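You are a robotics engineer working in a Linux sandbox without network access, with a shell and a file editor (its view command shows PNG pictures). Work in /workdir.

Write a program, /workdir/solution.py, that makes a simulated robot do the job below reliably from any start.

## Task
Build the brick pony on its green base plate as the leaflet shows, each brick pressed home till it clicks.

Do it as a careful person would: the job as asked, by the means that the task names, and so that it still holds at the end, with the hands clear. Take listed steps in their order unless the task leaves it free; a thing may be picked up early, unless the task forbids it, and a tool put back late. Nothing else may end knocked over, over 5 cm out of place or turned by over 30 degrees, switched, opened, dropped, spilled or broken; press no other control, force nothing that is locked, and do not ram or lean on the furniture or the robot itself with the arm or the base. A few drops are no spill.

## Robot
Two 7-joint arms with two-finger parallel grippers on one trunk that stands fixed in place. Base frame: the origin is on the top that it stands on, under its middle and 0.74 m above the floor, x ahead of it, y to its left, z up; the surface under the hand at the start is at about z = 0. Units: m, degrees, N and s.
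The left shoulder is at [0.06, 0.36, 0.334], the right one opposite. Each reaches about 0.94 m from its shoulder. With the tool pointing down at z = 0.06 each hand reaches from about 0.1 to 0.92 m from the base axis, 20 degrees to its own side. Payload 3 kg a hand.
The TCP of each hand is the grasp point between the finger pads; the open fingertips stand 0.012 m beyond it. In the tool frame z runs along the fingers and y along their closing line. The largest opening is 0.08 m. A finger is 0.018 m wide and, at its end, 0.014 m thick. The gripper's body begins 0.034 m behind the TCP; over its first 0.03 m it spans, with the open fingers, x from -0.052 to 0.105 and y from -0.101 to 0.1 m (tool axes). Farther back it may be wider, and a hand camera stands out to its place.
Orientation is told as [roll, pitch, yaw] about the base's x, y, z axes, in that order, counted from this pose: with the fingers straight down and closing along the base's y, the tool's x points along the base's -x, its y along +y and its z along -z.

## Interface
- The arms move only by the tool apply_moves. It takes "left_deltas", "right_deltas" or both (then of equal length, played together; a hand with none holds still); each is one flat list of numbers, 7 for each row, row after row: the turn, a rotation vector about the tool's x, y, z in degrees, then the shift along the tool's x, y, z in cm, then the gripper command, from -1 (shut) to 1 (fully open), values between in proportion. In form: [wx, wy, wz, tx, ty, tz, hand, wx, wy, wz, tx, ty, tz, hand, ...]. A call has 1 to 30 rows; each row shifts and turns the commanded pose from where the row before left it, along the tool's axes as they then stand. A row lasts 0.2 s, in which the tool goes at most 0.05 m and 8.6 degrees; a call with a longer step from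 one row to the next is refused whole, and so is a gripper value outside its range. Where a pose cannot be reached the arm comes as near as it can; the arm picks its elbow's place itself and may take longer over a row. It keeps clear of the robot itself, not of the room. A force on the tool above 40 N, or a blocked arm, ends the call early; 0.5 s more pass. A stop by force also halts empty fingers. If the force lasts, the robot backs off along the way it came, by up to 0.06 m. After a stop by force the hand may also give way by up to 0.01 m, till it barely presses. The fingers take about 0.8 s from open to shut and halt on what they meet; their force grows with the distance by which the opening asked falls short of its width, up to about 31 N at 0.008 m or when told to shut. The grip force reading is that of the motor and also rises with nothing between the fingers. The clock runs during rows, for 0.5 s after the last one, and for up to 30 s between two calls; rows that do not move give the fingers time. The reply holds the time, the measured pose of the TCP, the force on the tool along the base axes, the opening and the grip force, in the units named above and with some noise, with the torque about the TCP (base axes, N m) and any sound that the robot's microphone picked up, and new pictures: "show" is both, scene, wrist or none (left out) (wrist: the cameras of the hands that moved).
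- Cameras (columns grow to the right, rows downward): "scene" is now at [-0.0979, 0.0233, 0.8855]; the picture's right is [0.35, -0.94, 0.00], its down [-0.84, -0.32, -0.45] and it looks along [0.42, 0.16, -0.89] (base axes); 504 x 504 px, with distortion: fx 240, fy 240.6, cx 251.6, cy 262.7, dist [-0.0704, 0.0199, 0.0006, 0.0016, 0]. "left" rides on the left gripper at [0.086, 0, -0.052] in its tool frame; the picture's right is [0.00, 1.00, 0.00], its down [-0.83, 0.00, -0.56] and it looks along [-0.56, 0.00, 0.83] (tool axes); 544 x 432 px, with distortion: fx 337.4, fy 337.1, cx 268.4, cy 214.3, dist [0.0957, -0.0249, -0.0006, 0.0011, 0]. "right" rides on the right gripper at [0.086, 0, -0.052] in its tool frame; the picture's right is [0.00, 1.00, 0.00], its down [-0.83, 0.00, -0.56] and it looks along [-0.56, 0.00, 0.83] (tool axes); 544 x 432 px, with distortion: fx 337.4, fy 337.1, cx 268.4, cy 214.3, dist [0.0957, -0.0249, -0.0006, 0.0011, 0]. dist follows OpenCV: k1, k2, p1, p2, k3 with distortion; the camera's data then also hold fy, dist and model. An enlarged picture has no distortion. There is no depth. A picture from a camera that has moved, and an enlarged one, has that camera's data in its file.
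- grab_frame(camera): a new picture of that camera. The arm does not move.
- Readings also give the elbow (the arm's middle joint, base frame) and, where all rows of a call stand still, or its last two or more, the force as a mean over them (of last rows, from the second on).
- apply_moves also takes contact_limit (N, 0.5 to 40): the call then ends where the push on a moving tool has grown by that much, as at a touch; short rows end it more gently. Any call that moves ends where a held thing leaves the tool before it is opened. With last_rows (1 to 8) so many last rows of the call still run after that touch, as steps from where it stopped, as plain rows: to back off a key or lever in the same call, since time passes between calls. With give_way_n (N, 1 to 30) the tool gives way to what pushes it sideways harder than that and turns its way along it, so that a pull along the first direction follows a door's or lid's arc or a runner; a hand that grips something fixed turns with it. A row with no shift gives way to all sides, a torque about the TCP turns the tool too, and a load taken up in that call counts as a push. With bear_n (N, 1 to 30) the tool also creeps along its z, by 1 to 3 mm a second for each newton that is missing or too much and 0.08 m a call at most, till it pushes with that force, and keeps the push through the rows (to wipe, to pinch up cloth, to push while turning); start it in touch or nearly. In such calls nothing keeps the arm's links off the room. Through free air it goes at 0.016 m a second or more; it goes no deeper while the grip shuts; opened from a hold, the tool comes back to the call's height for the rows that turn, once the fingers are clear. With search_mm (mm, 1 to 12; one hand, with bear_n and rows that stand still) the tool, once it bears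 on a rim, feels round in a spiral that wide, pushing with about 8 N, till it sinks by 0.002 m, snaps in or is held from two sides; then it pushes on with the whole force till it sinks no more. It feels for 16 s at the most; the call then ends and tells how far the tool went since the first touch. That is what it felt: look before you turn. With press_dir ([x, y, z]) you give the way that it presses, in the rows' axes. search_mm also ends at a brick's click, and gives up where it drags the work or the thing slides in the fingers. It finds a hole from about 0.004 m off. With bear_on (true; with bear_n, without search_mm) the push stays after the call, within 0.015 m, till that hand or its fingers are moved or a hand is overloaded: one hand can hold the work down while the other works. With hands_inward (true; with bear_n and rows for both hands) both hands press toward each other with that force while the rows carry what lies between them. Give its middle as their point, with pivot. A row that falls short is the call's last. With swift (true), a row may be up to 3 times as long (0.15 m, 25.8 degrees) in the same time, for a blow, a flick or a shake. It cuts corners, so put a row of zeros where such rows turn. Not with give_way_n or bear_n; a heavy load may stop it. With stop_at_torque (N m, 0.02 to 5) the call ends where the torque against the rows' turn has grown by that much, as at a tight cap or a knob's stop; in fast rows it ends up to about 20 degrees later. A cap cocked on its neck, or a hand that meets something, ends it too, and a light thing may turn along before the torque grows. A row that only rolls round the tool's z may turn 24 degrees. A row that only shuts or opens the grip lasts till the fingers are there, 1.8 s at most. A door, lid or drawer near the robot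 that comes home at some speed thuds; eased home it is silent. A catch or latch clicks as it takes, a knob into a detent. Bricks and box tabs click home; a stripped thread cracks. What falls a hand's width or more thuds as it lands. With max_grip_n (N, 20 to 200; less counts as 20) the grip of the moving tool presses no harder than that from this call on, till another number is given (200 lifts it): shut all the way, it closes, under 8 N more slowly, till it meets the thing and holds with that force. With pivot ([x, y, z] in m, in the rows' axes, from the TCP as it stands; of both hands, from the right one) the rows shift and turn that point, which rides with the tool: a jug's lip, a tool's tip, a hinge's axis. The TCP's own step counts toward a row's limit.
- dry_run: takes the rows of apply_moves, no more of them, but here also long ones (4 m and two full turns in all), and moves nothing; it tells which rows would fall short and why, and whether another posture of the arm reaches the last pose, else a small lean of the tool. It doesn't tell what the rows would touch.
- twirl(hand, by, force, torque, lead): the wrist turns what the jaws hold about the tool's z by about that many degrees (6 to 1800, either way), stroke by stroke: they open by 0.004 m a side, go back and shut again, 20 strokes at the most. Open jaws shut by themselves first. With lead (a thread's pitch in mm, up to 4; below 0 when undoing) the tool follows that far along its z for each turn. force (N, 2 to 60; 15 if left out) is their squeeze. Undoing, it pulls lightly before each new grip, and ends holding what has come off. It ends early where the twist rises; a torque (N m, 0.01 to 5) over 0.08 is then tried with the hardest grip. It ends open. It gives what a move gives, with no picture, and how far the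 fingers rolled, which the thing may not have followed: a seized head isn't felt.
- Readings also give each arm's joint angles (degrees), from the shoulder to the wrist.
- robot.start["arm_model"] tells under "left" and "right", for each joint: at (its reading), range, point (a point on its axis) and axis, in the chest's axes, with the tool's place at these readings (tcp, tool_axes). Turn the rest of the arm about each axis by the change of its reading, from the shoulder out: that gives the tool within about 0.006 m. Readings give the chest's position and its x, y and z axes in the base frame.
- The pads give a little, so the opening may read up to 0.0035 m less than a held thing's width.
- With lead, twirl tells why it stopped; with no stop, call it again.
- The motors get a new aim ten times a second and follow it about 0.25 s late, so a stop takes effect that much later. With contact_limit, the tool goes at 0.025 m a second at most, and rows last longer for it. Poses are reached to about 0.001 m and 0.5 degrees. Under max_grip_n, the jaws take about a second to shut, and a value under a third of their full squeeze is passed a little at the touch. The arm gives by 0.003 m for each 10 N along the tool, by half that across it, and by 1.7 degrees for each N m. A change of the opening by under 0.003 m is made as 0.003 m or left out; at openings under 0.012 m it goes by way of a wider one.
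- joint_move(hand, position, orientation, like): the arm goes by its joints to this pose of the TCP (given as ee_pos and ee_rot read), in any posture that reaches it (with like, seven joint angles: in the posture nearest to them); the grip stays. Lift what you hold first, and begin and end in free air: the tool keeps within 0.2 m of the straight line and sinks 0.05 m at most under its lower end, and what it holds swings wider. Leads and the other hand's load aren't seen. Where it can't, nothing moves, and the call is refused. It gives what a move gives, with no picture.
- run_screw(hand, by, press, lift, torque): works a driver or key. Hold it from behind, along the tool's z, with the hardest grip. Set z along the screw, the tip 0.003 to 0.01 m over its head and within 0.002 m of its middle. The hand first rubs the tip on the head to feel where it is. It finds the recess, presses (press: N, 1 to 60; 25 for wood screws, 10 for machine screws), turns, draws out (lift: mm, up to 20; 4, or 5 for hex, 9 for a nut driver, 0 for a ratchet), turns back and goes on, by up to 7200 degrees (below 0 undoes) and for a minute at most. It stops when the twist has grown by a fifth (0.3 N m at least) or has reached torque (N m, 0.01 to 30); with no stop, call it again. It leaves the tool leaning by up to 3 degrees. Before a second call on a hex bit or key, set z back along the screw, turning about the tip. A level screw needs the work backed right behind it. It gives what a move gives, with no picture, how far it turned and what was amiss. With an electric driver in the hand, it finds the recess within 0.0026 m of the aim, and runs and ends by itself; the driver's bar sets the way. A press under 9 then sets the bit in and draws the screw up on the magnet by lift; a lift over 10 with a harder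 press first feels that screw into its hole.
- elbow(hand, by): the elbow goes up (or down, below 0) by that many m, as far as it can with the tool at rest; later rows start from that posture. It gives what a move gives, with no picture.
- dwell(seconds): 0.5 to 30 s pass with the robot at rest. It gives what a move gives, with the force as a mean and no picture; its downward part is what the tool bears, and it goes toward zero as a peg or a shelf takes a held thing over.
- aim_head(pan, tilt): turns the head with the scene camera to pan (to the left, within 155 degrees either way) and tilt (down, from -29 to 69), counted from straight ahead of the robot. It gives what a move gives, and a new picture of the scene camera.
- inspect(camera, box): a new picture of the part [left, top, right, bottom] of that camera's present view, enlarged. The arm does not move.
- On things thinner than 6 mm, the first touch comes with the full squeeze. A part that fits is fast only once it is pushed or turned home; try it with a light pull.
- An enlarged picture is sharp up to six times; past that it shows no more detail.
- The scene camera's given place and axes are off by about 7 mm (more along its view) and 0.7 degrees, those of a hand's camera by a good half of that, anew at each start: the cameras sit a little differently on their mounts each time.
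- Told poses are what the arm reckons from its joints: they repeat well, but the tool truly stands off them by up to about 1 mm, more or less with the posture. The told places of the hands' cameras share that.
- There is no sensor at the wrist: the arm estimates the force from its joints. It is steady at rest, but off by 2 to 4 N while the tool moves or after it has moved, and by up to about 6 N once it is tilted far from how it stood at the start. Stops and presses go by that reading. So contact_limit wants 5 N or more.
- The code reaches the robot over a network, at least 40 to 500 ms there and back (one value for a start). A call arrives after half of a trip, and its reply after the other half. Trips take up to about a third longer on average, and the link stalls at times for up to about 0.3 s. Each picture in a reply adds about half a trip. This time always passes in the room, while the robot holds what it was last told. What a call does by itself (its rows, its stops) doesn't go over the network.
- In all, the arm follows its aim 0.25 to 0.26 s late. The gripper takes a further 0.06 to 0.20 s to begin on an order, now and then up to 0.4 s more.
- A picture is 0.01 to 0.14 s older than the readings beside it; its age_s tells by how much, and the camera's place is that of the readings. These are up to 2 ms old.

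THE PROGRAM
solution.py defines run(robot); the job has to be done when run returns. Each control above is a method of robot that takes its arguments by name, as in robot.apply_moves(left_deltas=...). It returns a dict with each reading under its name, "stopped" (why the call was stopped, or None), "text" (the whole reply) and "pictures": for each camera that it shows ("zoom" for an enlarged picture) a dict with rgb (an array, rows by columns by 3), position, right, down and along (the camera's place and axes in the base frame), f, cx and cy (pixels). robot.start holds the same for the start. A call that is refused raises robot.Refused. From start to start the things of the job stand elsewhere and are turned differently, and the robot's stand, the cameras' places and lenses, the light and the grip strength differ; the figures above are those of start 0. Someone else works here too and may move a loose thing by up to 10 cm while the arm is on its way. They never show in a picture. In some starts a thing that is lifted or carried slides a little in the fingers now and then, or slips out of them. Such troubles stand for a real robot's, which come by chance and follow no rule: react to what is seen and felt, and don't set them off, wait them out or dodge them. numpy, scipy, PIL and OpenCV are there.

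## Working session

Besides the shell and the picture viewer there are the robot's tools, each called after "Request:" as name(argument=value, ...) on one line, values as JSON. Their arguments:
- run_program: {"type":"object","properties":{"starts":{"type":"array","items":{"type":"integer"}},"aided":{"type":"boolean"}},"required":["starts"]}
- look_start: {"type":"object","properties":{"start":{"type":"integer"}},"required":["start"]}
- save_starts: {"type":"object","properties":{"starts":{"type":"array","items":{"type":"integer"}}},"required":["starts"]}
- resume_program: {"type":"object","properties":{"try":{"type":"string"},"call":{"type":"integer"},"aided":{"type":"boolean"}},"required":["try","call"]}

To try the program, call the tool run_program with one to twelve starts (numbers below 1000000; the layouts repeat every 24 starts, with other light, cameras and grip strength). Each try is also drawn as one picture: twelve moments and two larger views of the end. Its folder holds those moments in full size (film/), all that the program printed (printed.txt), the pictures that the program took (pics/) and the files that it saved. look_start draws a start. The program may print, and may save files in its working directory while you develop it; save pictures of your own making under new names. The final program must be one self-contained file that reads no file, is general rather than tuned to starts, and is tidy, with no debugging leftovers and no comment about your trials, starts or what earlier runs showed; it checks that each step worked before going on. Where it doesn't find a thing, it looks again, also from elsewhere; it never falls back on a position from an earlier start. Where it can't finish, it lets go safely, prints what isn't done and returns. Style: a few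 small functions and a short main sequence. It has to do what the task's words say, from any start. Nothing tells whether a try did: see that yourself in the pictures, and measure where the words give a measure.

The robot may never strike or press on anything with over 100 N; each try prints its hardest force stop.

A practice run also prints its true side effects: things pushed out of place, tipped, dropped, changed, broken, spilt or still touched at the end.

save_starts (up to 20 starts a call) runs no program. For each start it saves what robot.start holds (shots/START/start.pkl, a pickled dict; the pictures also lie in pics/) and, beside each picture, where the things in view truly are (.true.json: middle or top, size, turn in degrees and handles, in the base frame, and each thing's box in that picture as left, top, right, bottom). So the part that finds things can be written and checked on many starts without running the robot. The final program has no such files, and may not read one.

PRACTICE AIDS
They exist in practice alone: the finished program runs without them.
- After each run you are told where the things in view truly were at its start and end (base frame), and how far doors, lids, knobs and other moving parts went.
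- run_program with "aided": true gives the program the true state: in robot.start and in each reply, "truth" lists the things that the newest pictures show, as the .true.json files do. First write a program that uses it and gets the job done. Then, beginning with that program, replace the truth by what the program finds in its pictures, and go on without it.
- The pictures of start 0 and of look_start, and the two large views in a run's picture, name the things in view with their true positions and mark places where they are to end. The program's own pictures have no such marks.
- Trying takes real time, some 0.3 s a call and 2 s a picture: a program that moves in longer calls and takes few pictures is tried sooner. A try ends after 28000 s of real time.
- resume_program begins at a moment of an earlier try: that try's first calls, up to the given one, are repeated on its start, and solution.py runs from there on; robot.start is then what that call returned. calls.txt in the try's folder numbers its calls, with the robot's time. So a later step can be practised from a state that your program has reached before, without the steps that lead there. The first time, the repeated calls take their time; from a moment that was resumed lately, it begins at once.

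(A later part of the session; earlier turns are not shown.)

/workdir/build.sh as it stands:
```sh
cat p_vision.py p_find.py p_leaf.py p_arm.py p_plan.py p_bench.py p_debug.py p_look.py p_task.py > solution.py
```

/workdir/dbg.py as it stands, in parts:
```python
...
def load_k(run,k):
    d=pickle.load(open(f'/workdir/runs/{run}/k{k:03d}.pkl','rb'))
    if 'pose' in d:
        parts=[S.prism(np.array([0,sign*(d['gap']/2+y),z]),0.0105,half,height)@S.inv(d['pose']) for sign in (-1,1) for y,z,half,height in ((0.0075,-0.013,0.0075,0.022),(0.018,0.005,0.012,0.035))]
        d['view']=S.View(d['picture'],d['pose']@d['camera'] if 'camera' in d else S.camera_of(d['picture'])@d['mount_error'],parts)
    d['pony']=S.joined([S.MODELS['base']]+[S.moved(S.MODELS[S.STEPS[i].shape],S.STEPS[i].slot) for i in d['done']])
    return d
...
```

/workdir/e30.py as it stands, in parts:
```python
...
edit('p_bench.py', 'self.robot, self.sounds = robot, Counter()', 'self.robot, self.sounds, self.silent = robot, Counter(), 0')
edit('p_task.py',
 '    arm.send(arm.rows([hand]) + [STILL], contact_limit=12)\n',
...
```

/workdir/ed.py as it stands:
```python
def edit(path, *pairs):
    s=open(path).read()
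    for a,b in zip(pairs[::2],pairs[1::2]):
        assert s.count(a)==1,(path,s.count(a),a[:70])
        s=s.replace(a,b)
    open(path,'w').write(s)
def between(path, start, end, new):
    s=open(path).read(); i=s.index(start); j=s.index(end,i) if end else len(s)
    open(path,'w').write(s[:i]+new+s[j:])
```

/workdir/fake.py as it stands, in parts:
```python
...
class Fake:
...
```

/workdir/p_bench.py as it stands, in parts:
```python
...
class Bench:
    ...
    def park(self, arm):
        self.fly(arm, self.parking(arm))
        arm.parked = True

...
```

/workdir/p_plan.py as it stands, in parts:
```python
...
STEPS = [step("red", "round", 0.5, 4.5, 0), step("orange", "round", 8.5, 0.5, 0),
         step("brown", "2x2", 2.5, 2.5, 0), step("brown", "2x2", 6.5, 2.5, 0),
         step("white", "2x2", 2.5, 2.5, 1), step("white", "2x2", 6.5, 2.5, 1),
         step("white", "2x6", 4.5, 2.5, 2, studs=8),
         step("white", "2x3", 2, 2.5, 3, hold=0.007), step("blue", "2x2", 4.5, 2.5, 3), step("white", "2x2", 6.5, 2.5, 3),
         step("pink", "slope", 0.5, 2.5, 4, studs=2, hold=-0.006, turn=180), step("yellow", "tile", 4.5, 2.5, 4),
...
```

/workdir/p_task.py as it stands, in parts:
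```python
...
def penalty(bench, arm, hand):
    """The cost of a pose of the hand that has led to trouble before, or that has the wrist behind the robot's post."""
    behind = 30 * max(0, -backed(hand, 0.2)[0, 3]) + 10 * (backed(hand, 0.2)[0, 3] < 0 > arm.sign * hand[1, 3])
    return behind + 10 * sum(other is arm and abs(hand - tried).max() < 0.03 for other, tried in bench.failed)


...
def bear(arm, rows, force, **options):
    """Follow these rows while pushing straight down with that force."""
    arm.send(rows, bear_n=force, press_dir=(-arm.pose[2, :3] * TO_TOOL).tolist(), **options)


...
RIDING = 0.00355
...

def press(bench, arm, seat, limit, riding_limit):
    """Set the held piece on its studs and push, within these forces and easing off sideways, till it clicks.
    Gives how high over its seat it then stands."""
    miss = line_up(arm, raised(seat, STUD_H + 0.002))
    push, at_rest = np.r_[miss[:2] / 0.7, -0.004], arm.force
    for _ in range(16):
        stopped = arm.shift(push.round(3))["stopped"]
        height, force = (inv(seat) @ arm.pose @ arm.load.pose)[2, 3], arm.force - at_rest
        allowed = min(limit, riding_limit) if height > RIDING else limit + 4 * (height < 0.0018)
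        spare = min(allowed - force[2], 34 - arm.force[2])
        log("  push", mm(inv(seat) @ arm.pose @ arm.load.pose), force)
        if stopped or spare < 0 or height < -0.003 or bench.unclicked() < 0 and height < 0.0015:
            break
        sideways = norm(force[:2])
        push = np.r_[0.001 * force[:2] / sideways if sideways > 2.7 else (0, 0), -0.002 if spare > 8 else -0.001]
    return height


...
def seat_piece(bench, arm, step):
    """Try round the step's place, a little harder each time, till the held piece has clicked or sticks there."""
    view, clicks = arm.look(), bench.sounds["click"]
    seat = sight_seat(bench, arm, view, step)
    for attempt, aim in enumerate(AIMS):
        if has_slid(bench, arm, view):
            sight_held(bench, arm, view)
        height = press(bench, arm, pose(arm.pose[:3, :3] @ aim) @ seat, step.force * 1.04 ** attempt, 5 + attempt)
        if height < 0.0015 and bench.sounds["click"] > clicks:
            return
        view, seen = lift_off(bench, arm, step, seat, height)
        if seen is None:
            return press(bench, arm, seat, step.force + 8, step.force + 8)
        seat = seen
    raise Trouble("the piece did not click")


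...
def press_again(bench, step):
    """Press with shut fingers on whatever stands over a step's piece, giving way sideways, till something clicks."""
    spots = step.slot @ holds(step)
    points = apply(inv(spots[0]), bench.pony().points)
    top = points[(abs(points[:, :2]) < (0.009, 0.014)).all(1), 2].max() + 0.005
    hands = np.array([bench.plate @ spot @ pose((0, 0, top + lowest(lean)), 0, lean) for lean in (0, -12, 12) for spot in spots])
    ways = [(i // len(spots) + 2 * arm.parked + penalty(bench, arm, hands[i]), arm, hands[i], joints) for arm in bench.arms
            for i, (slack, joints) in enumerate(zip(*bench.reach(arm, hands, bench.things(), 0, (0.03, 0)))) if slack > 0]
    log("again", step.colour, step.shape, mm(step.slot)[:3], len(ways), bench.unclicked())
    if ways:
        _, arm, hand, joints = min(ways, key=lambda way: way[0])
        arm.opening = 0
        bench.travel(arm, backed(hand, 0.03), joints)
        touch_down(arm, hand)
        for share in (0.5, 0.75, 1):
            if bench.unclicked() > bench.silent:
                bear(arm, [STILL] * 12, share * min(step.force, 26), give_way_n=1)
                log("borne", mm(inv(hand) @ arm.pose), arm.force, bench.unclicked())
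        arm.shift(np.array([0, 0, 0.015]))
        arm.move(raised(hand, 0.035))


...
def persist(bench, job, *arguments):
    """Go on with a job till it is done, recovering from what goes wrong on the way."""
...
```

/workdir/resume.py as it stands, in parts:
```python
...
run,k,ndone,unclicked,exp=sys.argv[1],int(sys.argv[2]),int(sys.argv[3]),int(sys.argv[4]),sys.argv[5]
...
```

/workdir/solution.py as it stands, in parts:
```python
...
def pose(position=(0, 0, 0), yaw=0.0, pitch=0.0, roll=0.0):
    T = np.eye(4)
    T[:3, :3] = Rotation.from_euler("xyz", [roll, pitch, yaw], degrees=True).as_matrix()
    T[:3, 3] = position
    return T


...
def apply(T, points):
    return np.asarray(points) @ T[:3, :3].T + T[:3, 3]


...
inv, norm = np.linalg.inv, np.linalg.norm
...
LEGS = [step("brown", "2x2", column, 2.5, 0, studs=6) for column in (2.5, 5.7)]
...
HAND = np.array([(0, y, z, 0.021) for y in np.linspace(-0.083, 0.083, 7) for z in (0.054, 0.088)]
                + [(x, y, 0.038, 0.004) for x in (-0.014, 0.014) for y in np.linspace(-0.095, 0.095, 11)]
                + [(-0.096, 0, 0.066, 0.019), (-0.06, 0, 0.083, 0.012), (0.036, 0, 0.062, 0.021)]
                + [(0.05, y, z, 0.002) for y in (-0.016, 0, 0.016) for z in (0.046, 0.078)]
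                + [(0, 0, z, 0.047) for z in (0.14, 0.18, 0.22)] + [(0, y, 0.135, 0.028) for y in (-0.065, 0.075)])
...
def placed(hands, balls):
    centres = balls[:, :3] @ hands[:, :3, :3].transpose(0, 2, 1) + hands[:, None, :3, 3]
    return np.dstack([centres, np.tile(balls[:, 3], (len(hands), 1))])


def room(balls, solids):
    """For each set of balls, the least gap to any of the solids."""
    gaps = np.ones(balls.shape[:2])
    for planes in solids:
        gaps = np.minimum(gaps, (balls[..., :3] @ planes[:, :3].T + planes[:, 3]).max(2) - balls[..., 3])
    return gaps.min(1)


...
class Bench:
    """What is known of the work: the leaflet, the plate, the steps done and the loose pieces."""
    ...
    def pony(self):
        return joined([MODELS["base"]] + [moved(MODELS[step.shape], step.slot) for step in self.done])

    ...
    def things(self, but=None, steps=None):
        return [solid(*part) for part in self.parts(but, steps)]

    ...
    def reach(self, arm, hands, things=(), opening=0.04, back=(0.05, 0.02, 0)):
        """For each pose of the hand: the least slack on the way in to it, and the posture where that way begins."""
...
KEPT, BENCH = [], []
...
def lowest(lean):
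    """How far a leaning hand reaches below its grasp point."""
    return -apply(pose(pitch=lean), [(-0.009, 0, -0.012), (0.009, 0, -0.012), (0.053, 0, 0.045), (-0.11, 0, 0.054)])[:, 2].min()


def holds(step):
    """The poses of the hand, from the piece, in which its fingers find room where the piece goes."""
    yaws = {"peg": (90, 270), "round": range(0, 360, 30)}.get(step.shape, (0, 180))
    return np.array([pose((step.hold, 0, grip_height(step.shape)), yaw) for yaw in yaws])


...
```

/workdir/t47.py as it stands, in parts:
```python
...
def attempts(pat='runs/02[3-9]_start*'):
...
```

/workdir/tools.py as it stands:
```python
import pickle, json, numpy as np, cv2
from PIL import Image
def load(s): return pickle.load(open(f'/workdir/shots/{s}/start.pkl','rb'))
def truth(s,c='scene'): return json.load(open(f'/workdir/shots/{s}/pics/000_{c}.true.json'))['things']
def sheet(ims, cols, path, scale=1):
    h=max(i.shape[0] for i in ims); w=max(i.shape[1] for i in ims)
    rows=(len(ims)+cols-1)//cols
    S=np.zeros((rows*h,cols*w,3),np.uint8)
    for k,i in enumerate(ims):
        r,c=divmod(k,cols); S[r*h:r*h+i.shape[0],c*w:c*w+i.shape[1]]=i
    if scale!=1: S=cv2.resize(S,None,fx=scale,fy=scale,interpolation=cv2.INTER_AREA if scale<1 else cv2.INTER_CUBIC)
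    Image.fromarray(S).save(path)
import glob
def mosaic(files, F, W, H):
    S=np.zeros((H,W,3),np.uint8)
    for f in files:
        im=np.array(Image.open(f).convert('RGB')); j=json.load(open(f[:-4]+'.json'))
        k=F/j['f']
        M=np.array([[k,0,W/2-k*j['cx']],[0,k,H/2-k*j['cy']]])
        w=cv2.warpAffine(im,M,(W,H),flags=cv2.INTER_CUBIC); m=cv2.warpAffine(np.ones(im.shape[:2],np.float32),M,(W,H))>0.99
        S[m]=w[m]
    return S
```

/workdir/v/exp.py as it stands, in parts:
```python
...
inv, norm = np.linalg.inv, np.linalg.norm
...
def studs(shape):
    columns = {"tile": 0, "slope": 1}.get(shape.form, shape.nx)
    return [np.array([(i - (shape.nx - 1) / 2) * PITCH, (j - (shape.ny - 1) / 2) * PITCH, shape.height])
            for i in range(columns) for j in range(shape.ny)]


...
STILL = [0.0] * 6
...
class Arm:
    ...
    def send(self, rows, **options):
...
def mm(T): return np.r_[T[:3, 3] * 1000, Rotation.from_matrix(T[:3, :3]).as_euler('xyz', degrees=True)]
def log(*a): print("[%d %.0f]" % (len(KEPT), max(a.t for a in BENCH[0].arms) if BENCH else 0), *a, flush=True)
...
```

```bash
cd /workdir && cat t47.py t53.py
```

```text
import re,glob,numpy as np,sys
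from collections import defaultdict
np.set_printoptions(precision=2,suppress=True,linewidth=200)
def vec(s): return np.array(re.findall(r'-?\d+\.?\d*',s),float)
def attempts(pat='runs/02[3-9]_start*'):
    out=[]
    for r in sorted(glob.glob(pat)):
        cur=None
        for l in open(r+'/printed.txt'):
            b=re.findall(r'\[([^\]]*)\]',l)
            if '=== step' in l: step=int(l.split()[4])
            elif ' pick ' in l: side=l.split()[6]; hold=vec(b[2]); n=0
            elif ' held [' in l: held=vec(b[1]); hs=float(l.split()[-1])
            elif '  miss ' in l:
                cur=dict(run=r[5:],step=step,side=side,yaw=hold[5],n=n,rest=vec(b[3]),miss=vec(b[1]),push=[],click=None,pop=False,held=held,hs=hs,k=int(b[0].split()[0])); n+=1; out.append(cur)
            elif '  push ' in l: cur['push'].append(np.r_[vec(b[1]),vec(b[2])-cur['rest']])
            elif 'heard' in l and cur is not None:
                if 'click' in l and cur['click'] is None: cur['click']=len(cur['push'])
                if 'pop' in l: cur['pop']=True
            elif '] seen' in l: cur=None
    for a in out: a['push']=np.array(a['push'])
    return out
if __name__=='__main__':
    A=attempts()
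    for s in range(20):
        a=[x for x in A if x['step']==s]
        first=[x for x in a if x['n']==0]
        ok=[x for x in a if x['click'] is not None and x['click']<len(x['push'])]
        top=[max([p[8] for p in x['push'][:x['click']] if p[2]>3.45],default=0) for x in ok]
        print(s,'n',len(first),'tries',len(a),'clickF',np.percentile([x['push'][x['click']][8] for x in ok],(0,50,100)),'ontop F before click',np.sort(top)[::-1][:7],'failed h',np.array([x['push'][-1][2] for x in a if x['click'] is None]))
from t47 import *
A=attempts('runs/02[36]_start*')
X=np.array([np.r_[x['rest'],x['push'][0][6:]+x['rest']] for x in A if x['push'][0][8]<2.5])
print(len(X),'rest',X[:,:3].mean(0),X[:,:3].std(0),'first',X[:,3:].mean(0),X[:,3:].std(0),'diff',(X[:,3:]-X[:,:3]).std(0),'half',(X[:,3:]-0.6*X[:,:3]).std(0))
for lo,hi in ((2,5),(5,8),(8,12),(12,16),(16,30)):
    L=np.array([p[6:8] for x in A for p in x['push'] if lo<p[8]<=hi and p[2]<3.5]); print(lo,hi,len(L),np.percentile(abs(L).max(1),(50,80,95,100)))
```

```bash
cd /workdir && cat > t54.py <<'EOF'
from t47 import *
A=attempts('runs/02[36]_start*')
for s in range(20):
    ok=[x for x in A if x['step']==s and x['click'] is not None and x['click']<len(x['push'])]
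    # first push with > 5 N: height
    def first(x):
        p=[p for p in x['push'][:x['click']] if p[8]>5]
        return '%.1f@%d'%(p[0][2],max(q[8] for q in p if q[2]>p[0][2]-0.45)) if p and p[0][2]>2.6 else None
    print(s,len(ok),[f for f in map(first,ok) if f], 'fail',['%.1f>%.1f'%([p[2] for p in x['push'] if p[8]>5][0],x['push'][-1][2]) for x in A if x['step']==s and x['click'] is None and x['push'][:,8].max()>5])
EOF
python t54.py
```

```text
0 16 ['3.0@7', '2.7@8', '3.0@7', '3.2@10', '3.3@7', '2.9@7', '2.9@10', '2.8@11', '2.7@8', '3.2@5', '3.0@9', '2.7@9', '3.3@8', '3.1@5', '2.9@9'] fail []
1 16 ['2.9@6', '3.0@10', '2.8@11', '3.3@10', '3.1@9', '3.4@7', '3.1@8', '3.3@10', '2.9@8', '3.4@8', '2.9@8', '3.1@10', '2.9@13', '2.8@9', '2.8@7'] fail []
2 16 ['2.7@7', '2.8@8', '3.2@7', '2.7@11', '2.9@12', '2.9@9', '2.7@8', '2.7@9', '2.8@5', '2.9@10', '2.9@9', '2.9@5'] fail ['4.0>4.0']
3 17 ['2.8@9', '2.7@8', '3.0@10', '3.0@11', '2.8@7', '3.0@10', '3.0@10', '2.6@6', '5.9@8', '2.8@16', '4.4@15', '3.0@5', '2.7@9', '3.0@9'] fail ['3.5>3.4']
4 16 ['3.1@8', '3.2@7', '3.2@8', '2.9@7', '2.8@7', '3.0@8', '3.1@11', '2.8@8', '2.8@7', '2.8@9', '3.0@8', '3.5@7', '3.1@7'] fail ['4.2>4.1']
5 16 ['2.7@10', '2.9@9', '2.7@8', '3.2@8', '2.7@9', '3.2@11', '3.4@8', '3.3@7', '3.1@9', '2.8@7', '3.1@8', '3.1@10', '2.9@9', '2.9@10', '3.1@9'] fail []
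6 16 ['3.4@17', '3.1@22', '3.2@18', '4.2@16', '2.9@18', '3.4@17', '3.2@20', '3.6@13', '3.4@19', '3.1@18', '3.5@16', '3.1@15', '3.4@13', '3.1@18', '3.3@12', '3.4@16'] fail ['4.1>3.7']
7 16 ['2.9@11', '3.0@10', '3.4@10', '3.5@9', '2.7@5', '2.8@8', '2.9@9', '2.9@6', '2.9@6', '2.8@6', '3.1@7', '3.1@7', '2.7@8'] fail ['4.0>4.0', '4.1>4.1', '4.0>4.2', '4.3>4.2']
8 16 ['3.2@6', '3.1@7', '2.8@10', '3.1@11', '2.6@6', '2.7@9', '3.1@9', '2.8@7', '2.7@8', '2.8@9', '3.1@6', '2.9@7'] fail ['4.4>4.3', '4.0>4.1']
9 16 ['3.1@7', '3.4@9', '3.4@11', '3.0@8', '3.0@11', '2.8@7', '3.0@7', '3.1@8', '3.2@7', '3.1@9', '3.0@8', '3.2@9', '3.1@10', '2.7@8', '2.7@7', '3.1@7'] fail ['4.2>4.2', '4.3>4.2']
10 16 ['3.9@9', '2.8@5'] fail ['3.7>3.5', '4.3>4.3']
11 16 ['2.7@5', '2.6@10', '3.5@10', '2.8@8', '3.6@9', '2.7@11', '2.8@10', '3.1@8', '2.8@5'] fail ['4.0>3.9', '3.4>3.3', '3.4>3.4', '3.5>3.5', '3.4>3.2', '4.0>4.2']
12 16 ['3.0@10', '3.0@7', '3.2@10', '3.3@8', '3.4@5', '3.2@6', '3.3@8', '3.0@9', '2.7@6', '2.8@10', '2.9@10', '2.7@9', '2.9@10', '3.0@10', '2.8@8'] fail ['3.9>3.9']
13 16 ['2.9@7', '3.1@7', '3.0@7', '3.1@6', '3.2@8', '3.1@11', '2.7@6', '3.1@10', '2.6@11', '2.7@6', '3.1@9', '2.9@6', '3.2@6', '2.9@8', '2.8@9', '2.9@10'] fail ['4.4>4.4', '3.8>3.8', '4.3>4.2']
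14 16 ['3.0@6', '2.6@5'] fail ['4.6>4.6', '3.5>3.5', '3.8>4.0', '4.0>4.0']
15 16 ['2.8@5', '2.8@6'] fail ['3.6>3.6', '4.2>4.2']
16 16 ['3.4@5', '2.6@7'] fail ['3.8>4.0']
17 15 ['2.6@7', '2.9@8', '3.2@9', '3.5@7', '3.1@9', '3.0@8', '2.8@10', '3.0@11', '3.0@6', '3.0@12', '3.0@8', '2.7@9'] fail ['3.3>3.7', '3.6>3.6', '4.5>4.4', '5.1>3.7']
18 15 [] fail ['4.3>4.3', '3.9>3.9', '4.0>4.0', '3.7>3.6', '4.0>4.0', '4.2>4.2', '3.7>3.7']
19 15 [] fail ['2.9>2.9', '2.9>2.9', '2.8>2.8', '2.8>2.8', '2.7>2.7', '2.7>2.7', '2.5>2.4', '4.0>4.0']
```

```bash
cd /workdir && python - <<'EOF'
from ed import *
edit('p_task.py', '''def press(bench, arm, seat, limit, riding_limit):
    """Set the held piece on its studs and push, within these forces and easing off sideways, till it clicks.
    Gives how high over its seat it then stands."""''', '''def press(bench, arm, seat, limit, share=1):
    """Set the held piece on its studs and push, easing off sideways, till it clicks. Gives how high it then stands.
    The push ends at the limit, or at that share of it while the piece rides on top of the studs."""''',
 'allowed = min(limit, riding_limit) if height > RIDING', 'allowed = share * limit if height > RIDING',
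 'step.force * 1.04 ** attempt, 5 + attempt)', 'step.force * 1.04 ** attempt, min(1, 0.45 + 0.15 * attempt))',
 'step.force + 8, step.force + 8)', 'step.force + 8)')
EOF
cat > x2.py <<'EOF'
def experiment(bench):
    persist(bench, mend)
    for step in STEPS[len(bench.done):]:
        persist(bench, build, step)
        persist(bench, mend)
    bench.sounds["pop"] += 1
    persist(bench, mend)
    bench.sounds["pop"] -= 1
    persist(bench, check_pony)
    for arm in bench.arms:
        if not arm.parked: bench.park(arm)
    print("done", len(bench.done), bench.unclicked(), "." * 1200)
EOF
python resume.py 026_start45 133 17 1 x2.py && python -c "import solution"
```

```text
(no output)
```

Request:
resume_program(try="026_start45", call=750)

```text
start 45: the program ran to its end; ended at 1560 s after 158 calls; force stops 3, the hardest at 54 N; side effects: none; picture: runs/032_start45/film.png
truly, at the start (base frame, m): green base plate middle [0.179, -0.039, 0.005], turned 9.0 degrees; orange round brick middle [0.415, 0.33, 0.012], turned -74.0 degrees; red round brick middle [0.444, -0.03, 0.012], turned -128.0 degrees; brown two-by-two brick middle [0.307, 0.476, 0.012], turned -138.0 degrees; brown two-by-two brick middle [0.473, 0.415, 0.012], turned 105.0 degrees; white two-by-two brick middle [0.338, -0.17, 0.012], turned -171.0 degrees; white two-by-two brick middle [0.247, -0.295, 0.012], turned -60.0 degrees; white two-by-six brick middle [0.136, 0.131, 0.012], turned -162.0 degrees; white two-by-three brick middle [0.182, 0.227, 0.012], turned -174.0 degrees; blue two-by-two brick middle [0.162, -0.282, 0.012], turned -75.0 degrees; white two-by-two brick middle [0.496, 0.304, 0.012], turned -71.0 degrees; pink two-by-two sloped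 brick middle [0.219, 0.062, 0.012], turned 90.0 degrees; yellow two-by-two building tile middle [0.299, -0.235, 0.003], turned 111.0 degrees; white two-by-three brick middle [0.239, 0.307, 0.012], turned 8.0 degrees; pink two-by-two sloped brick middle [0.203, 0.365, 0.012], turned -2.0 degrees; white one-by-two brick middle [0.415, 0.059, 0.012], turned 48.0 degrees
truly, at the end (base frame, m): green base plate middle [0.258, -0.027, 0.005], turned 13.0 degrees; orange round brick middle [0.327, -0.045, 0.018], turned -167.0 degrees; red round brick middle [0.188, -0.01, 0.018], turned -167.0 degrees; white two-by-three brick middle [0.219, -0.036, 0.076], turned 13.0 degrees; pink two-by-two sloped brick middle [0.195, -0.041, 0.095], turned -167.0 degrees; yellow two-by-two building tile middle [0.258, -0.027, 0.086], turned 103.0 degrees; pink two-by-two sloped brick middle [0.273, -0.024, 0.133], turned -168.0 degrees; white two-by-two sloped brick middle [0.32, -0.013, 0.133], turned 13.0 degrees; pink two-by-two building plate middle [0.289, -0.02, 0.146], turned -167.0 degrees; green toy bow middle [0.238, 0.674, 0.008], turned -75.0 degrees; pink toy scrunchie middle [0.248, 0.784, 0.008], turned -90.0 degrees; white hair bead middle [0.338, 0.689, 0.008], turned -90.0 degrees
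 -0.08] [-0.27 -0.98  5.4 ] 1
[10 1508] borne [-1.14  0.12 -4.5   0.   -0.2  -0.08] [ 0.01 -0.93  7.35] 1
[10 1510] again brown 2x2 [-32.    0.    6.4] 2 1
[10 1531] told ['stopped in row 12 (right hand): the force on the tool passed its limit at 44 N (the readings are from after the stop); the commanded pose is now the measured one']
[10 1531] borne [-2.2  -2.4  -5.57  0.    0.3  -0.47] [-1.48 -2.51 13.39] 1
[10 1532] told ['stopped in row 3 (right hand): the force on the tool passed its limit at 54 N (the readings are from after the stop); the commanded pose is now the measured one']
[10 1532] borne [-0.82  0.06 -5.97 -0.1   0.3  -0.47] [-2.34 -8.86 26.84] 1
[10 1533] told ['stopped in row 2 (right hand): the force on the tool passed its limit at 49 N (the readings are from after the stop); the commanded pose is now the measured one']
[10 1533] borne [ 0.08  1.7  -6.36  0.02  0.3  -0.37] [-3.44 -8.89 28.71] 1
[10 1535] fly right [282.03   9.51 257.61  -0.    15.    58.97] trials 29 lack 0.0089 True h 0.19 [-0.    0.    0.    0.02  0.03  0.02  0.02 -0.03 -0.02]
[11 1541] plate seen [257.48 -27.51   0.6   -0.19   0.2   12.67] 0.7067445175765111 0.43074288351467604
[11 1560] elbow 0.017 [-44.2 -41.9 -25.7] [-60.9 -38.3 -12.1] [-75.14 -37.3    0.  ] [ 0.  -0.  -0.1] 1.2
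done 20 0 ................................................................................................................................................................................................................................................................................................................................................................................................................................................................................................................................................................................................................................................................................................................................................................................................................................................................................................................................................................................................................................................................................................................................................................................................................................................
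```

```bash
cd /workdir && cut -c1-170 runs/032_start45/printed.txt | grep -v "colours\|elbow\|\] grip\|\] piece"
```

```text
[0 1285] again brown 2x2 [19.2  0.   6.4] 12 1
[0 1298] told ['heard: click']
[0 1298] borne [-1.74  0.52 -4.3  -0.1   0.4   0.09] [-1.21 -1.02 12.19] 0
[0 1300] === step 17 pink plate
[0 1300] pick pink plate 0 right [ 332.62 -442.16   14.52    0.     15.    -56.  ] hold [  0.     0.    14.52   0.    15.   -90.  ]
[1 1331] === step 17 pink plate
[1 1331] pick pink plate 0 right [400.    60.    12.6    0.     0.    -4.01] hold [ 0.   0.  12.6  0.   0.   0. ]
[3 1350] held [ 0.23 -0.09  0.09  0.   -0.03  0.03] 0.75
[3 1350] plate [-3.36 -1.31  0.94  0.06  0.26  0.32] 0.81 near [ 0.2  -0.01  0.08] 0.85
[4 1353] plate [0.08 0.09 0.88 0.04 0.27 0.02] 0.80 near [ 0.29 -0.05  0.01] 0.92
[4 1353]   miss 0 [-0.15 -0.15 -0.6 ] -0.27 [0.17 0.12] [-1.7 -2.3  0.9]
[4 1356]   push [0.29 0.2  3.   0.17 0.12 0.27] [2.1 2.2 0.5]
[4 1357]   push [0.64 0.94 2.7  0.17 0.12 0.27] [2.4 1.4 4.4]
[4 1358]   push [2.1  2.07 2.41 0.17 0.12 0.27] [-0.1 -0.6 10.2]
[4 1359]   push [2.22 2.15 2.41 0.17 0.12 0.27] [-0.2 -1.  11.2]
[4 1360]   push [2.26 2.37 0.81 0.27 0.12 0.27] [ 0.1  0.1 10. ]
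[4 1361] told ['heard: click']
[4 1361]   push [ 2.64  2.17 -0.39  0.17  0.12  0.27] [-1.7 -2.2 14.5]
[4 1362] seen 0 [-1.1 -0.3  4.4]
[4 1364] === step 18 white peg
[4 1364] pick white peg 0 right [320.97 179.26  18.    -0.     0.    89.52] hold [ 0.  0. 18.  0.  0. 90.]
[6 1385] swung? [-0.37 -0.24  0.53  0.01  0.23 -0.01] 0.65 0.65
[6 1385] held [-0.41 -0.23  0.57  0.01  0.04 -0.  ] 0.65
[6 1385] plate [ 2.2   1.61  0.7  -0.08  0.22  0.27] 0.76 near [0.04 0.04 0.01] 0.83
[7 1390] plate [ 0.04  0.01  1.   -0.07  0.17 -0.02] 0.76 near [0.07 0.12 0.03] 0.78
[7 1393]   miss 1 [-0.22 -0.27 -0.05] -0.00 [ 0.07 -0.03] [-0.1 -0.6  1.3]
[7 1394]   push [ 0.48  0.28  2.85  0.07 -0.03  0.07] [-0.2  0.   2.9]
[7 1395]   push [ 0.36  0.2   1.75  0.07 -0.03  0.07] [-1.3  0.1  3.8]
[7 1396]   push [ 0.5   0.38  0.75  0.07 -0.03  0.07] [-1.6 -0.6  4.2]
[7 1397] told ['heard: click']
[7 1397]   push [ 0.57  0.36 -0.05  0.07  0.07  0.07] [-0.9  0.7  3.3]
[7 1398] seen 0 [-0.8  0.1  4.4]
[7 1401] === step 19 white peg
[7 1401] pick white peg 0 right [401.62 193.02  18.    -0.     0.   119.67] hold [ 0.  0. 18.  0.  0. 90.]
[9 1420] held [-0.33 -0.32  0.72  0.    0.03  0.  ] 0.70
[9 1420] plate [-0.05 -0.01  1.19 -0.16  0.3   0.17] 0.76 near [0.05 0.02 0.03] 0.78
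[10 1424] plate [ 0.15  0.31  0.81 -0.06  0.3   0.  ] 0.78 near [0.03 0.1  0.07] 0.78
[10 1428]   miss 2 [-0.37 -0.17 -0.21] 0.00 [ 0.24 -0.24] [ 0.5 -1.1  0.8]
[10 1429]   push [-0.09  0.17  3.11  0.14 -0.34 -0.14] [ 2.2 -0.7  1.9]
[10 1430]   push [-0.21  0.19  2.11  0.14 -0.24 -0.14] [ 1.  -0.4  3.4]
[10 1431]   push [-0.26  0.4   1.51  0.14 -0.24 -0.14] [ 1.1 -0.2  2.9]
[10 1432] told ['heard: click']
[10 1432]   push [ 0.02  0.24  0.31  0.14 -0.24 -0.14] [-0.3  0.5  5.2]
[10 1433] seen 0 [ 0.6 -0.3  4.2]
[10 1436] again brown 2x2 [19.2  0.   6.4] 8 1
[10 1453] borne [ 0.49  0.32 -4.4  -0.6   0.7  -0.18] [ 0.06 -1.17 11.51] 1
[10 1456] borne [ 0.4   0.34 -4.5  -0.5   0.4  -0.18] [ 0.34 -0.61 17.96] 1
[10 1459] borne [ 0.04  0.11 -4.7   0.8  -1.8  -0.88] [-0.62 -0.64 23.89] 1
[10 1461] again white peg [ 40.    8.  147.2] 10 1
[10 1480] borne [ 0.07 -0.64 -4.4   0.5   1.   -0.18] [-0.46 -0.85  3.98] 1
[10 1483] borne [ 0.05 -0.74 -4.4   0.5   1.   -0.18] [-0.26 -0.06  5.4 ] 1
[10 1486] borne [ 0.25 -0.78 -4.5  -0.2   0.8  -0.58] [-0.35 -0.16  7.27] 1
[10 1488] again white peg [ 40.   -8.  147.2] 10 1
[10 1502] borne [-0.63  0.12 -4.2   0.1  -0.1  -0.08] [-0.43 -1.22  3.78] 1
[10 1505] borne [-1.12  0.22 -4.3   0.   -0.2  -0.08] [-0.27 -0.98  5.4 ] 1
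[10 1508] borne [-1.14  0.12 -4.5   0.   -0.2  -0.08] [ 0.01 -0.93  7.35] 1
[10 1510] again brown 2x2 [-32.    0.    6.4] 2 1
[10 1531] told ['stopped in row 12 (right hand): the force on the tool passed its limit at 44 N (the readings are from after the stop); the commanded pose is now the meas
[10 1531] borne [-2.2  -2.4  -5.57  0.    0.3  -0.47] [-1.48 -2.51 13.39] 1
[10 1532] told ['stopped in row 3 (right hand): the force on the tool passed its limit at 54 N (the readings are from after the stop); the commanded pose is now the measu
[10 1532] borne [-0.82  0.06 -5.97 -0.1   0.3  -0.47] [-2.34 -8.86 26.84] 1
[10 1533] told ['stopped in row 2 (right hand): the force on the tool passed its limit at 49 N (the readings are from after the stop); the commanded pose is now the measu
[10 1533] borne [ 0.08  1.7  -6.36  0.02  0.3  -0.37] [-3.44 -8.89 28.71] 1
[10 1535] fly right [282.03   9.51 257.61  -0.    15.    58.97] trials 29 lack 0.0089 True h 0.19 [-0.    0.    0.    0.02  0.03  0.02  0.02 -0.03 -0.02]
[11 1541] plate seen [257.48 -27.51   0.6   -0.19   0.2   12.67] 0.7067445175765111 0.43074288351467604
done 20 0 ................................................................................................................................................................
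```

View /workdir/runs/032_start45/film.png

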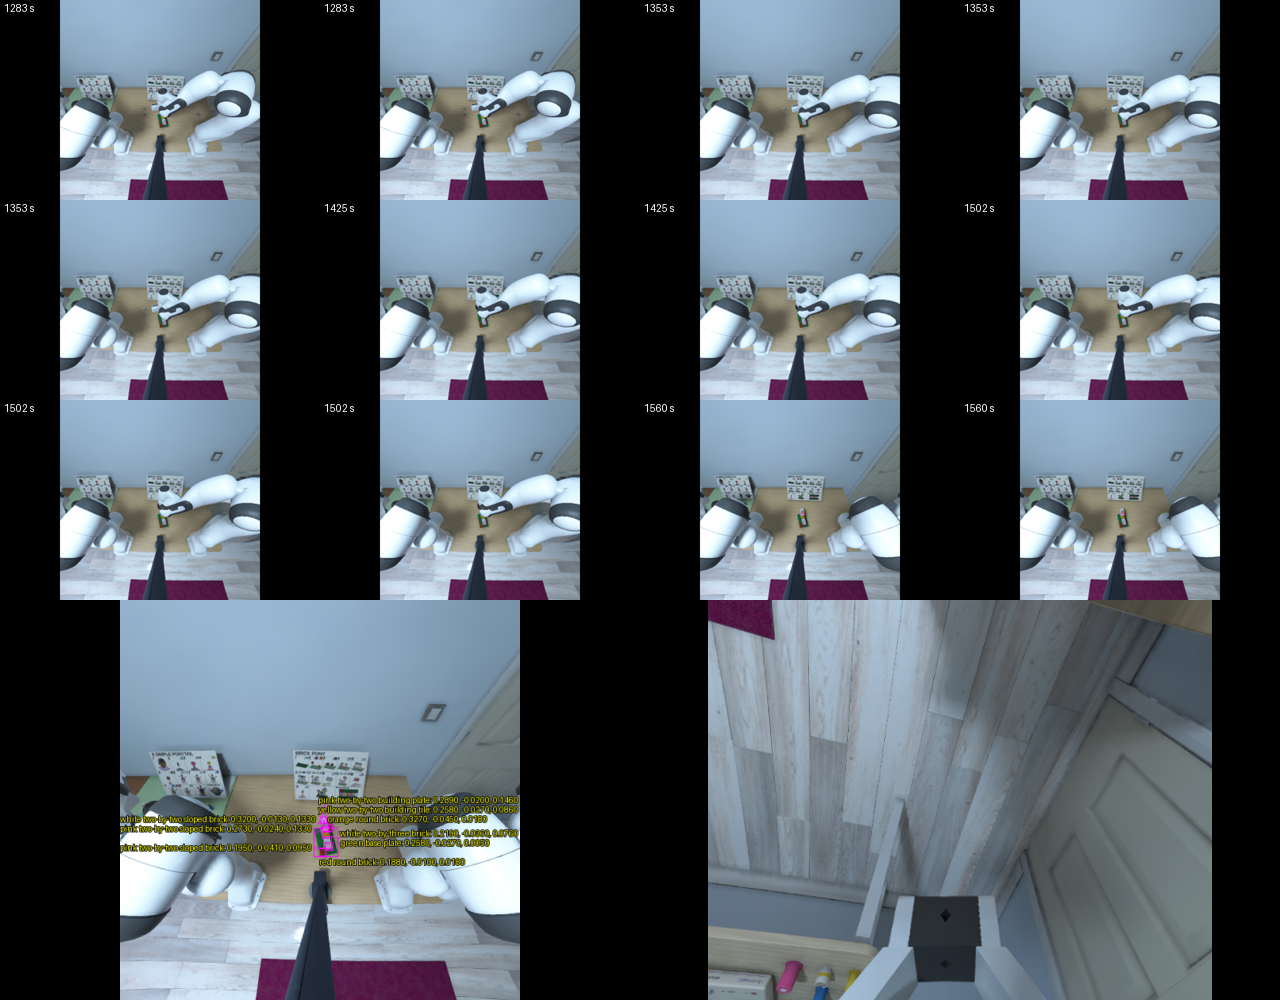

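```bash
cd /workdir && sh build.sh && python t53.py && cat fake.py | head -50 && cat dbg.py | head -60
```

```text
124 rest [-0.28 -0.25  0.5 ] [1.01 0.97 1.01] first [-0.21 -0.33  2.06] [1.14 1.17 1.25] diff [0.82 0.88 0.78] half [0.83 0.89 0.86]
2 5 411 [1.1 1.7 2.4 3.8]
5 8 292 [1.8 2.3 3.  4.2]
8 12 525 [2.4 3.  3.6 5. ]
12 16 117 [2.9 3.6 4.5 6.2]
16 30 88 [4.35 5.42 7.   7.9 ]
"""A kinematic stand-in for the robot, for checking the planner offline."""
import numpy as np
from tools import load
class Fake:
    class Refused(Exception): pass
    def __init__(s,S,n):
        s.S=S; s.start=load(n); s.state=dict(s.start); s.ch={k:S.Chain(s.start,k) for k in ('left','right')}
    def set(s,k,H,q):
        S=s.S; q=q*[1,1,0.85,1,1,1,1]; q,m=s.ch[k].solve(H[None],q[None]); H=s.ch[k].forward(q)[0][0]
        s.state[k+'_ee_pos']=H[:3,3]; s.state[k+'_ee_rot']=S.Rotation.from_matrix(H[:3,:3]).as_euler('xyz',degrees=True); s.state[k+'_joint angles']=np.degrees(q[0])
    def apply_moves(s,**kw):
        S=s.S; k='left' if 'left_deltas' in kw else 'right'; H=S.pose(s.state[k+'_ee_pos'],*s.state[k+'_ee_rot'][::-1])
        for r in np.reshape(kw[k+'_deltas'],(-1,7)):
            assert np.linalg.norm(r[:3])<8.6 and np.linalg.norm(r[3:6])<5,r
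            H=H@S.nudge(np.r_[r[3:6]/100*S.TO_TOOL,np.radians(r[:3])*S.TO_TOOL]); s.set(k,H,np.radians(s.state[k+'_joint angles'])); s.state['t']+=0.2
        s.state[k+'_finger_gap']=(r[6]+1)*0.04; s.state['t']+=0.5
        return dict(s.state)
    def dry_run(s,**kw):
        assert len(list(kw.values())[0])<=210; return {'text':'ok'}
    def elbow(s,hand,by):
        H=s.S.pose(s.state[hand+'_ee_pos'],*s.state[hand+'_ee_rot'][::-1])
        for _ in range(8): s.set(hand,H,np.radians(s.state[hand+'_joint angles']))
        return dict(s.state)
from tools import *
import cv2, numpy as np
def draw(view, items, scale=2, crop=None):
    im=cv2.resize(view.rgb,None,fx=scale,fy=scale,interpolation=cv2.INTER_CUBIC)
    for it in items:
        at=it[0]; col=it[1] if len(it)>1 else (255,0,0)
        for p in (at+0.5)*scale-0.5:
            if np.abs(p).max()<1e4: cv2.circle(im,(int(p[0]*16),int(p[1]*16)),14,col,-1,cv2.LINE_AA,4)
        if len(it)>2 and len(at): cv2.putText(im,it[2],tuple(int(x) for x in (at.min(0))*scale),0,0.45,(255,255,0),1)
    if crop is not None: im=im[crop[1]*scale:crop[3]*scale,crop[0]*scale:crop[2]*scale]
    return im
def survey(s): return pickle.load(open(f'/workdir/runs/{"009" if s<12 else "010"}_start{s}/out.pkl','rb'))
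def pic(r): return list(r['pictures'].values())[0]
import glob, solution as S
def load_k(run,k):
    d=pickle.load(open(f'/workdir/runs/{run}/k{k:03d}.pkl','rb'))
    if 'pose' in d:
        parts=[S.prism(np.array([0,sign*(d['gap']/2+y),z]),0.0105,half,height)@S.inv(d['pose']) for sign in (-1,1) for y,z,half,height in ((0.0075,-0.013,0.0075,0.022),(0.018,0.005,0.012,0.035))]
        d['view']=S.View(d['picture'],d['pose']@d['camera'] if 'camera' in d else S.camera_of(d['picture'])@d['mount_error'],parts)
    d['pony']=S.joined([S.MODELS['base']]+[S.moved(S.MODELS[S.STEPS[i].shape],S.STEPS[i].slot) for i in d['done']])
    return d
def seen_ks(run):
    import re
    return [int(m) for m in re.findall(r'\[(\d+) \d+\] seen',open(f'/workdir/runs/{run}/printed.txt').read())]
```

```bash
cd /workdir && cat > t55.py <<'EOF'
from dbg import *
from fake import Fake
from solution import *
b=Bench(Fake(S,45%24)); BENCH.append(b)
b.plate=pose((0.258,-0.027,0),12.7); b.plate_known=True; b.done=STEPS[:]; b.leaflet=load_k('026_start45',133)['leaflet']
for step in LEGS+STEPS[-2:]:
    spots = step.slot @ holds(step)
    points = apply(inv(spots[0]), b.pony().points)
    top = points[(abs(points[:, :2]) < (0.009, 0.014)).all(1), 2].max() + 0.005
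    hands = np.array([b.plate @ spot @ pose((0, 0, top + lowest(lean)), 0, lean) for lean in (0, -12, 12) for spot in spots])
    for arm in b.arms: print(arm.side, b.reach(arm,hands,b.things(),0,(0.03,0))[0]*1000)
    print('body',room(placed(hands,HAND),b.things())*1000)
EOF
python t55.py
```

```text
left [-4.   -1.88  2.68 -7.7  -2.54 -0.54]
right [-4.   -1.88  2.68 -7.7  -2.54 -0.54]
body [ -6.    -1.77   4.68 -13.39 -13.23   0.93]
left [ 1.8   1.8  -0.16  3.19  3.19 -0.16]
right [ 1.8   1.8  -0.16  3.19  3.19 -0.16]
body [30.8  30.8  30.39 29.67 29.67 30.39]
left [3.   3.   3.19 3.19 1.59 3.19]
right [   3.   -500.      3.19 -500.      3.19    3.19]
body [50.   50.   48.87 48.87 48.87 48.87]
left [3.   3.   3.19 3.19 1.59 3.19]
right [   3.   -500.      3.19 -500.      3.19    1.59]
body [50.   50.   48.87 48.87 48.87 48.87]
```

```bash
cd /workdir && python - <<'EOF'
from ed import *
edit('p_task.py',
'''    ways = [(i // len(spots) + 2 * arm.parked + penalty(bench, arm, hands[i]), arm, hands[i], joints) for arm in bench.arms
            for i, (slack, joints) in enumerate(zip(*bench.reach(arm, hands, bench.things(), 0, (0.03, 0)))) if slack > 0]
''', '''    roomy = room(placed(hands, HAND), bench.things()) > 0.012
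    ways = [(i // len(spots) + 2 * arm.parked + penalty(bench, arm, hands[i]), arm, hands[i], joints) for arm in bench.arms
            for i, (slack, joints) in enumerate(zip(*bench.reach(arm, hands, bench.things(), 0, (0.03, 0)))) if slack > 0 and roomy[i]]
''',
'''            if bench.unclicked() > bench.silent:
                bear(arm, [STILL] * 12, share * min(step.force, 26), give_way_n=1)
                log("borne", mm(inv(hand) @ arm.pose), arm.force, bench.unclicked())
''', '''            stopped = bear(arm, [STILL] * 12, share * min(step.force, 26), give_way_n=1)["stopped"]
            log("borne", mm(inv(hand) @ arm.pose), arm.force, bench.unclicked())
            if stopped or bench.unclicked() <= bench.silent:
                break
''',
'    arm.send(rows, bear_n=force', '    return arm.send(rows, bear_n=force',
'''        sideways = norm(force[:2])
        push = np.r_[0.001 * force[:2] / sideways if sideways > 2.7 else (0, 0), -0.002 if spare > 8 else -0.001]
''', '''        askew = force[2] > 6 and norm(force[:2]) > 2.7
        push = 0.001 * np.r_[force[:2] / norm(force[:2]) if askew else (0, 0), -2 if spare > 8 else -1]
''')
EOF
sh build.sh && python -c "import solution"
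```

```text
(no output)
```

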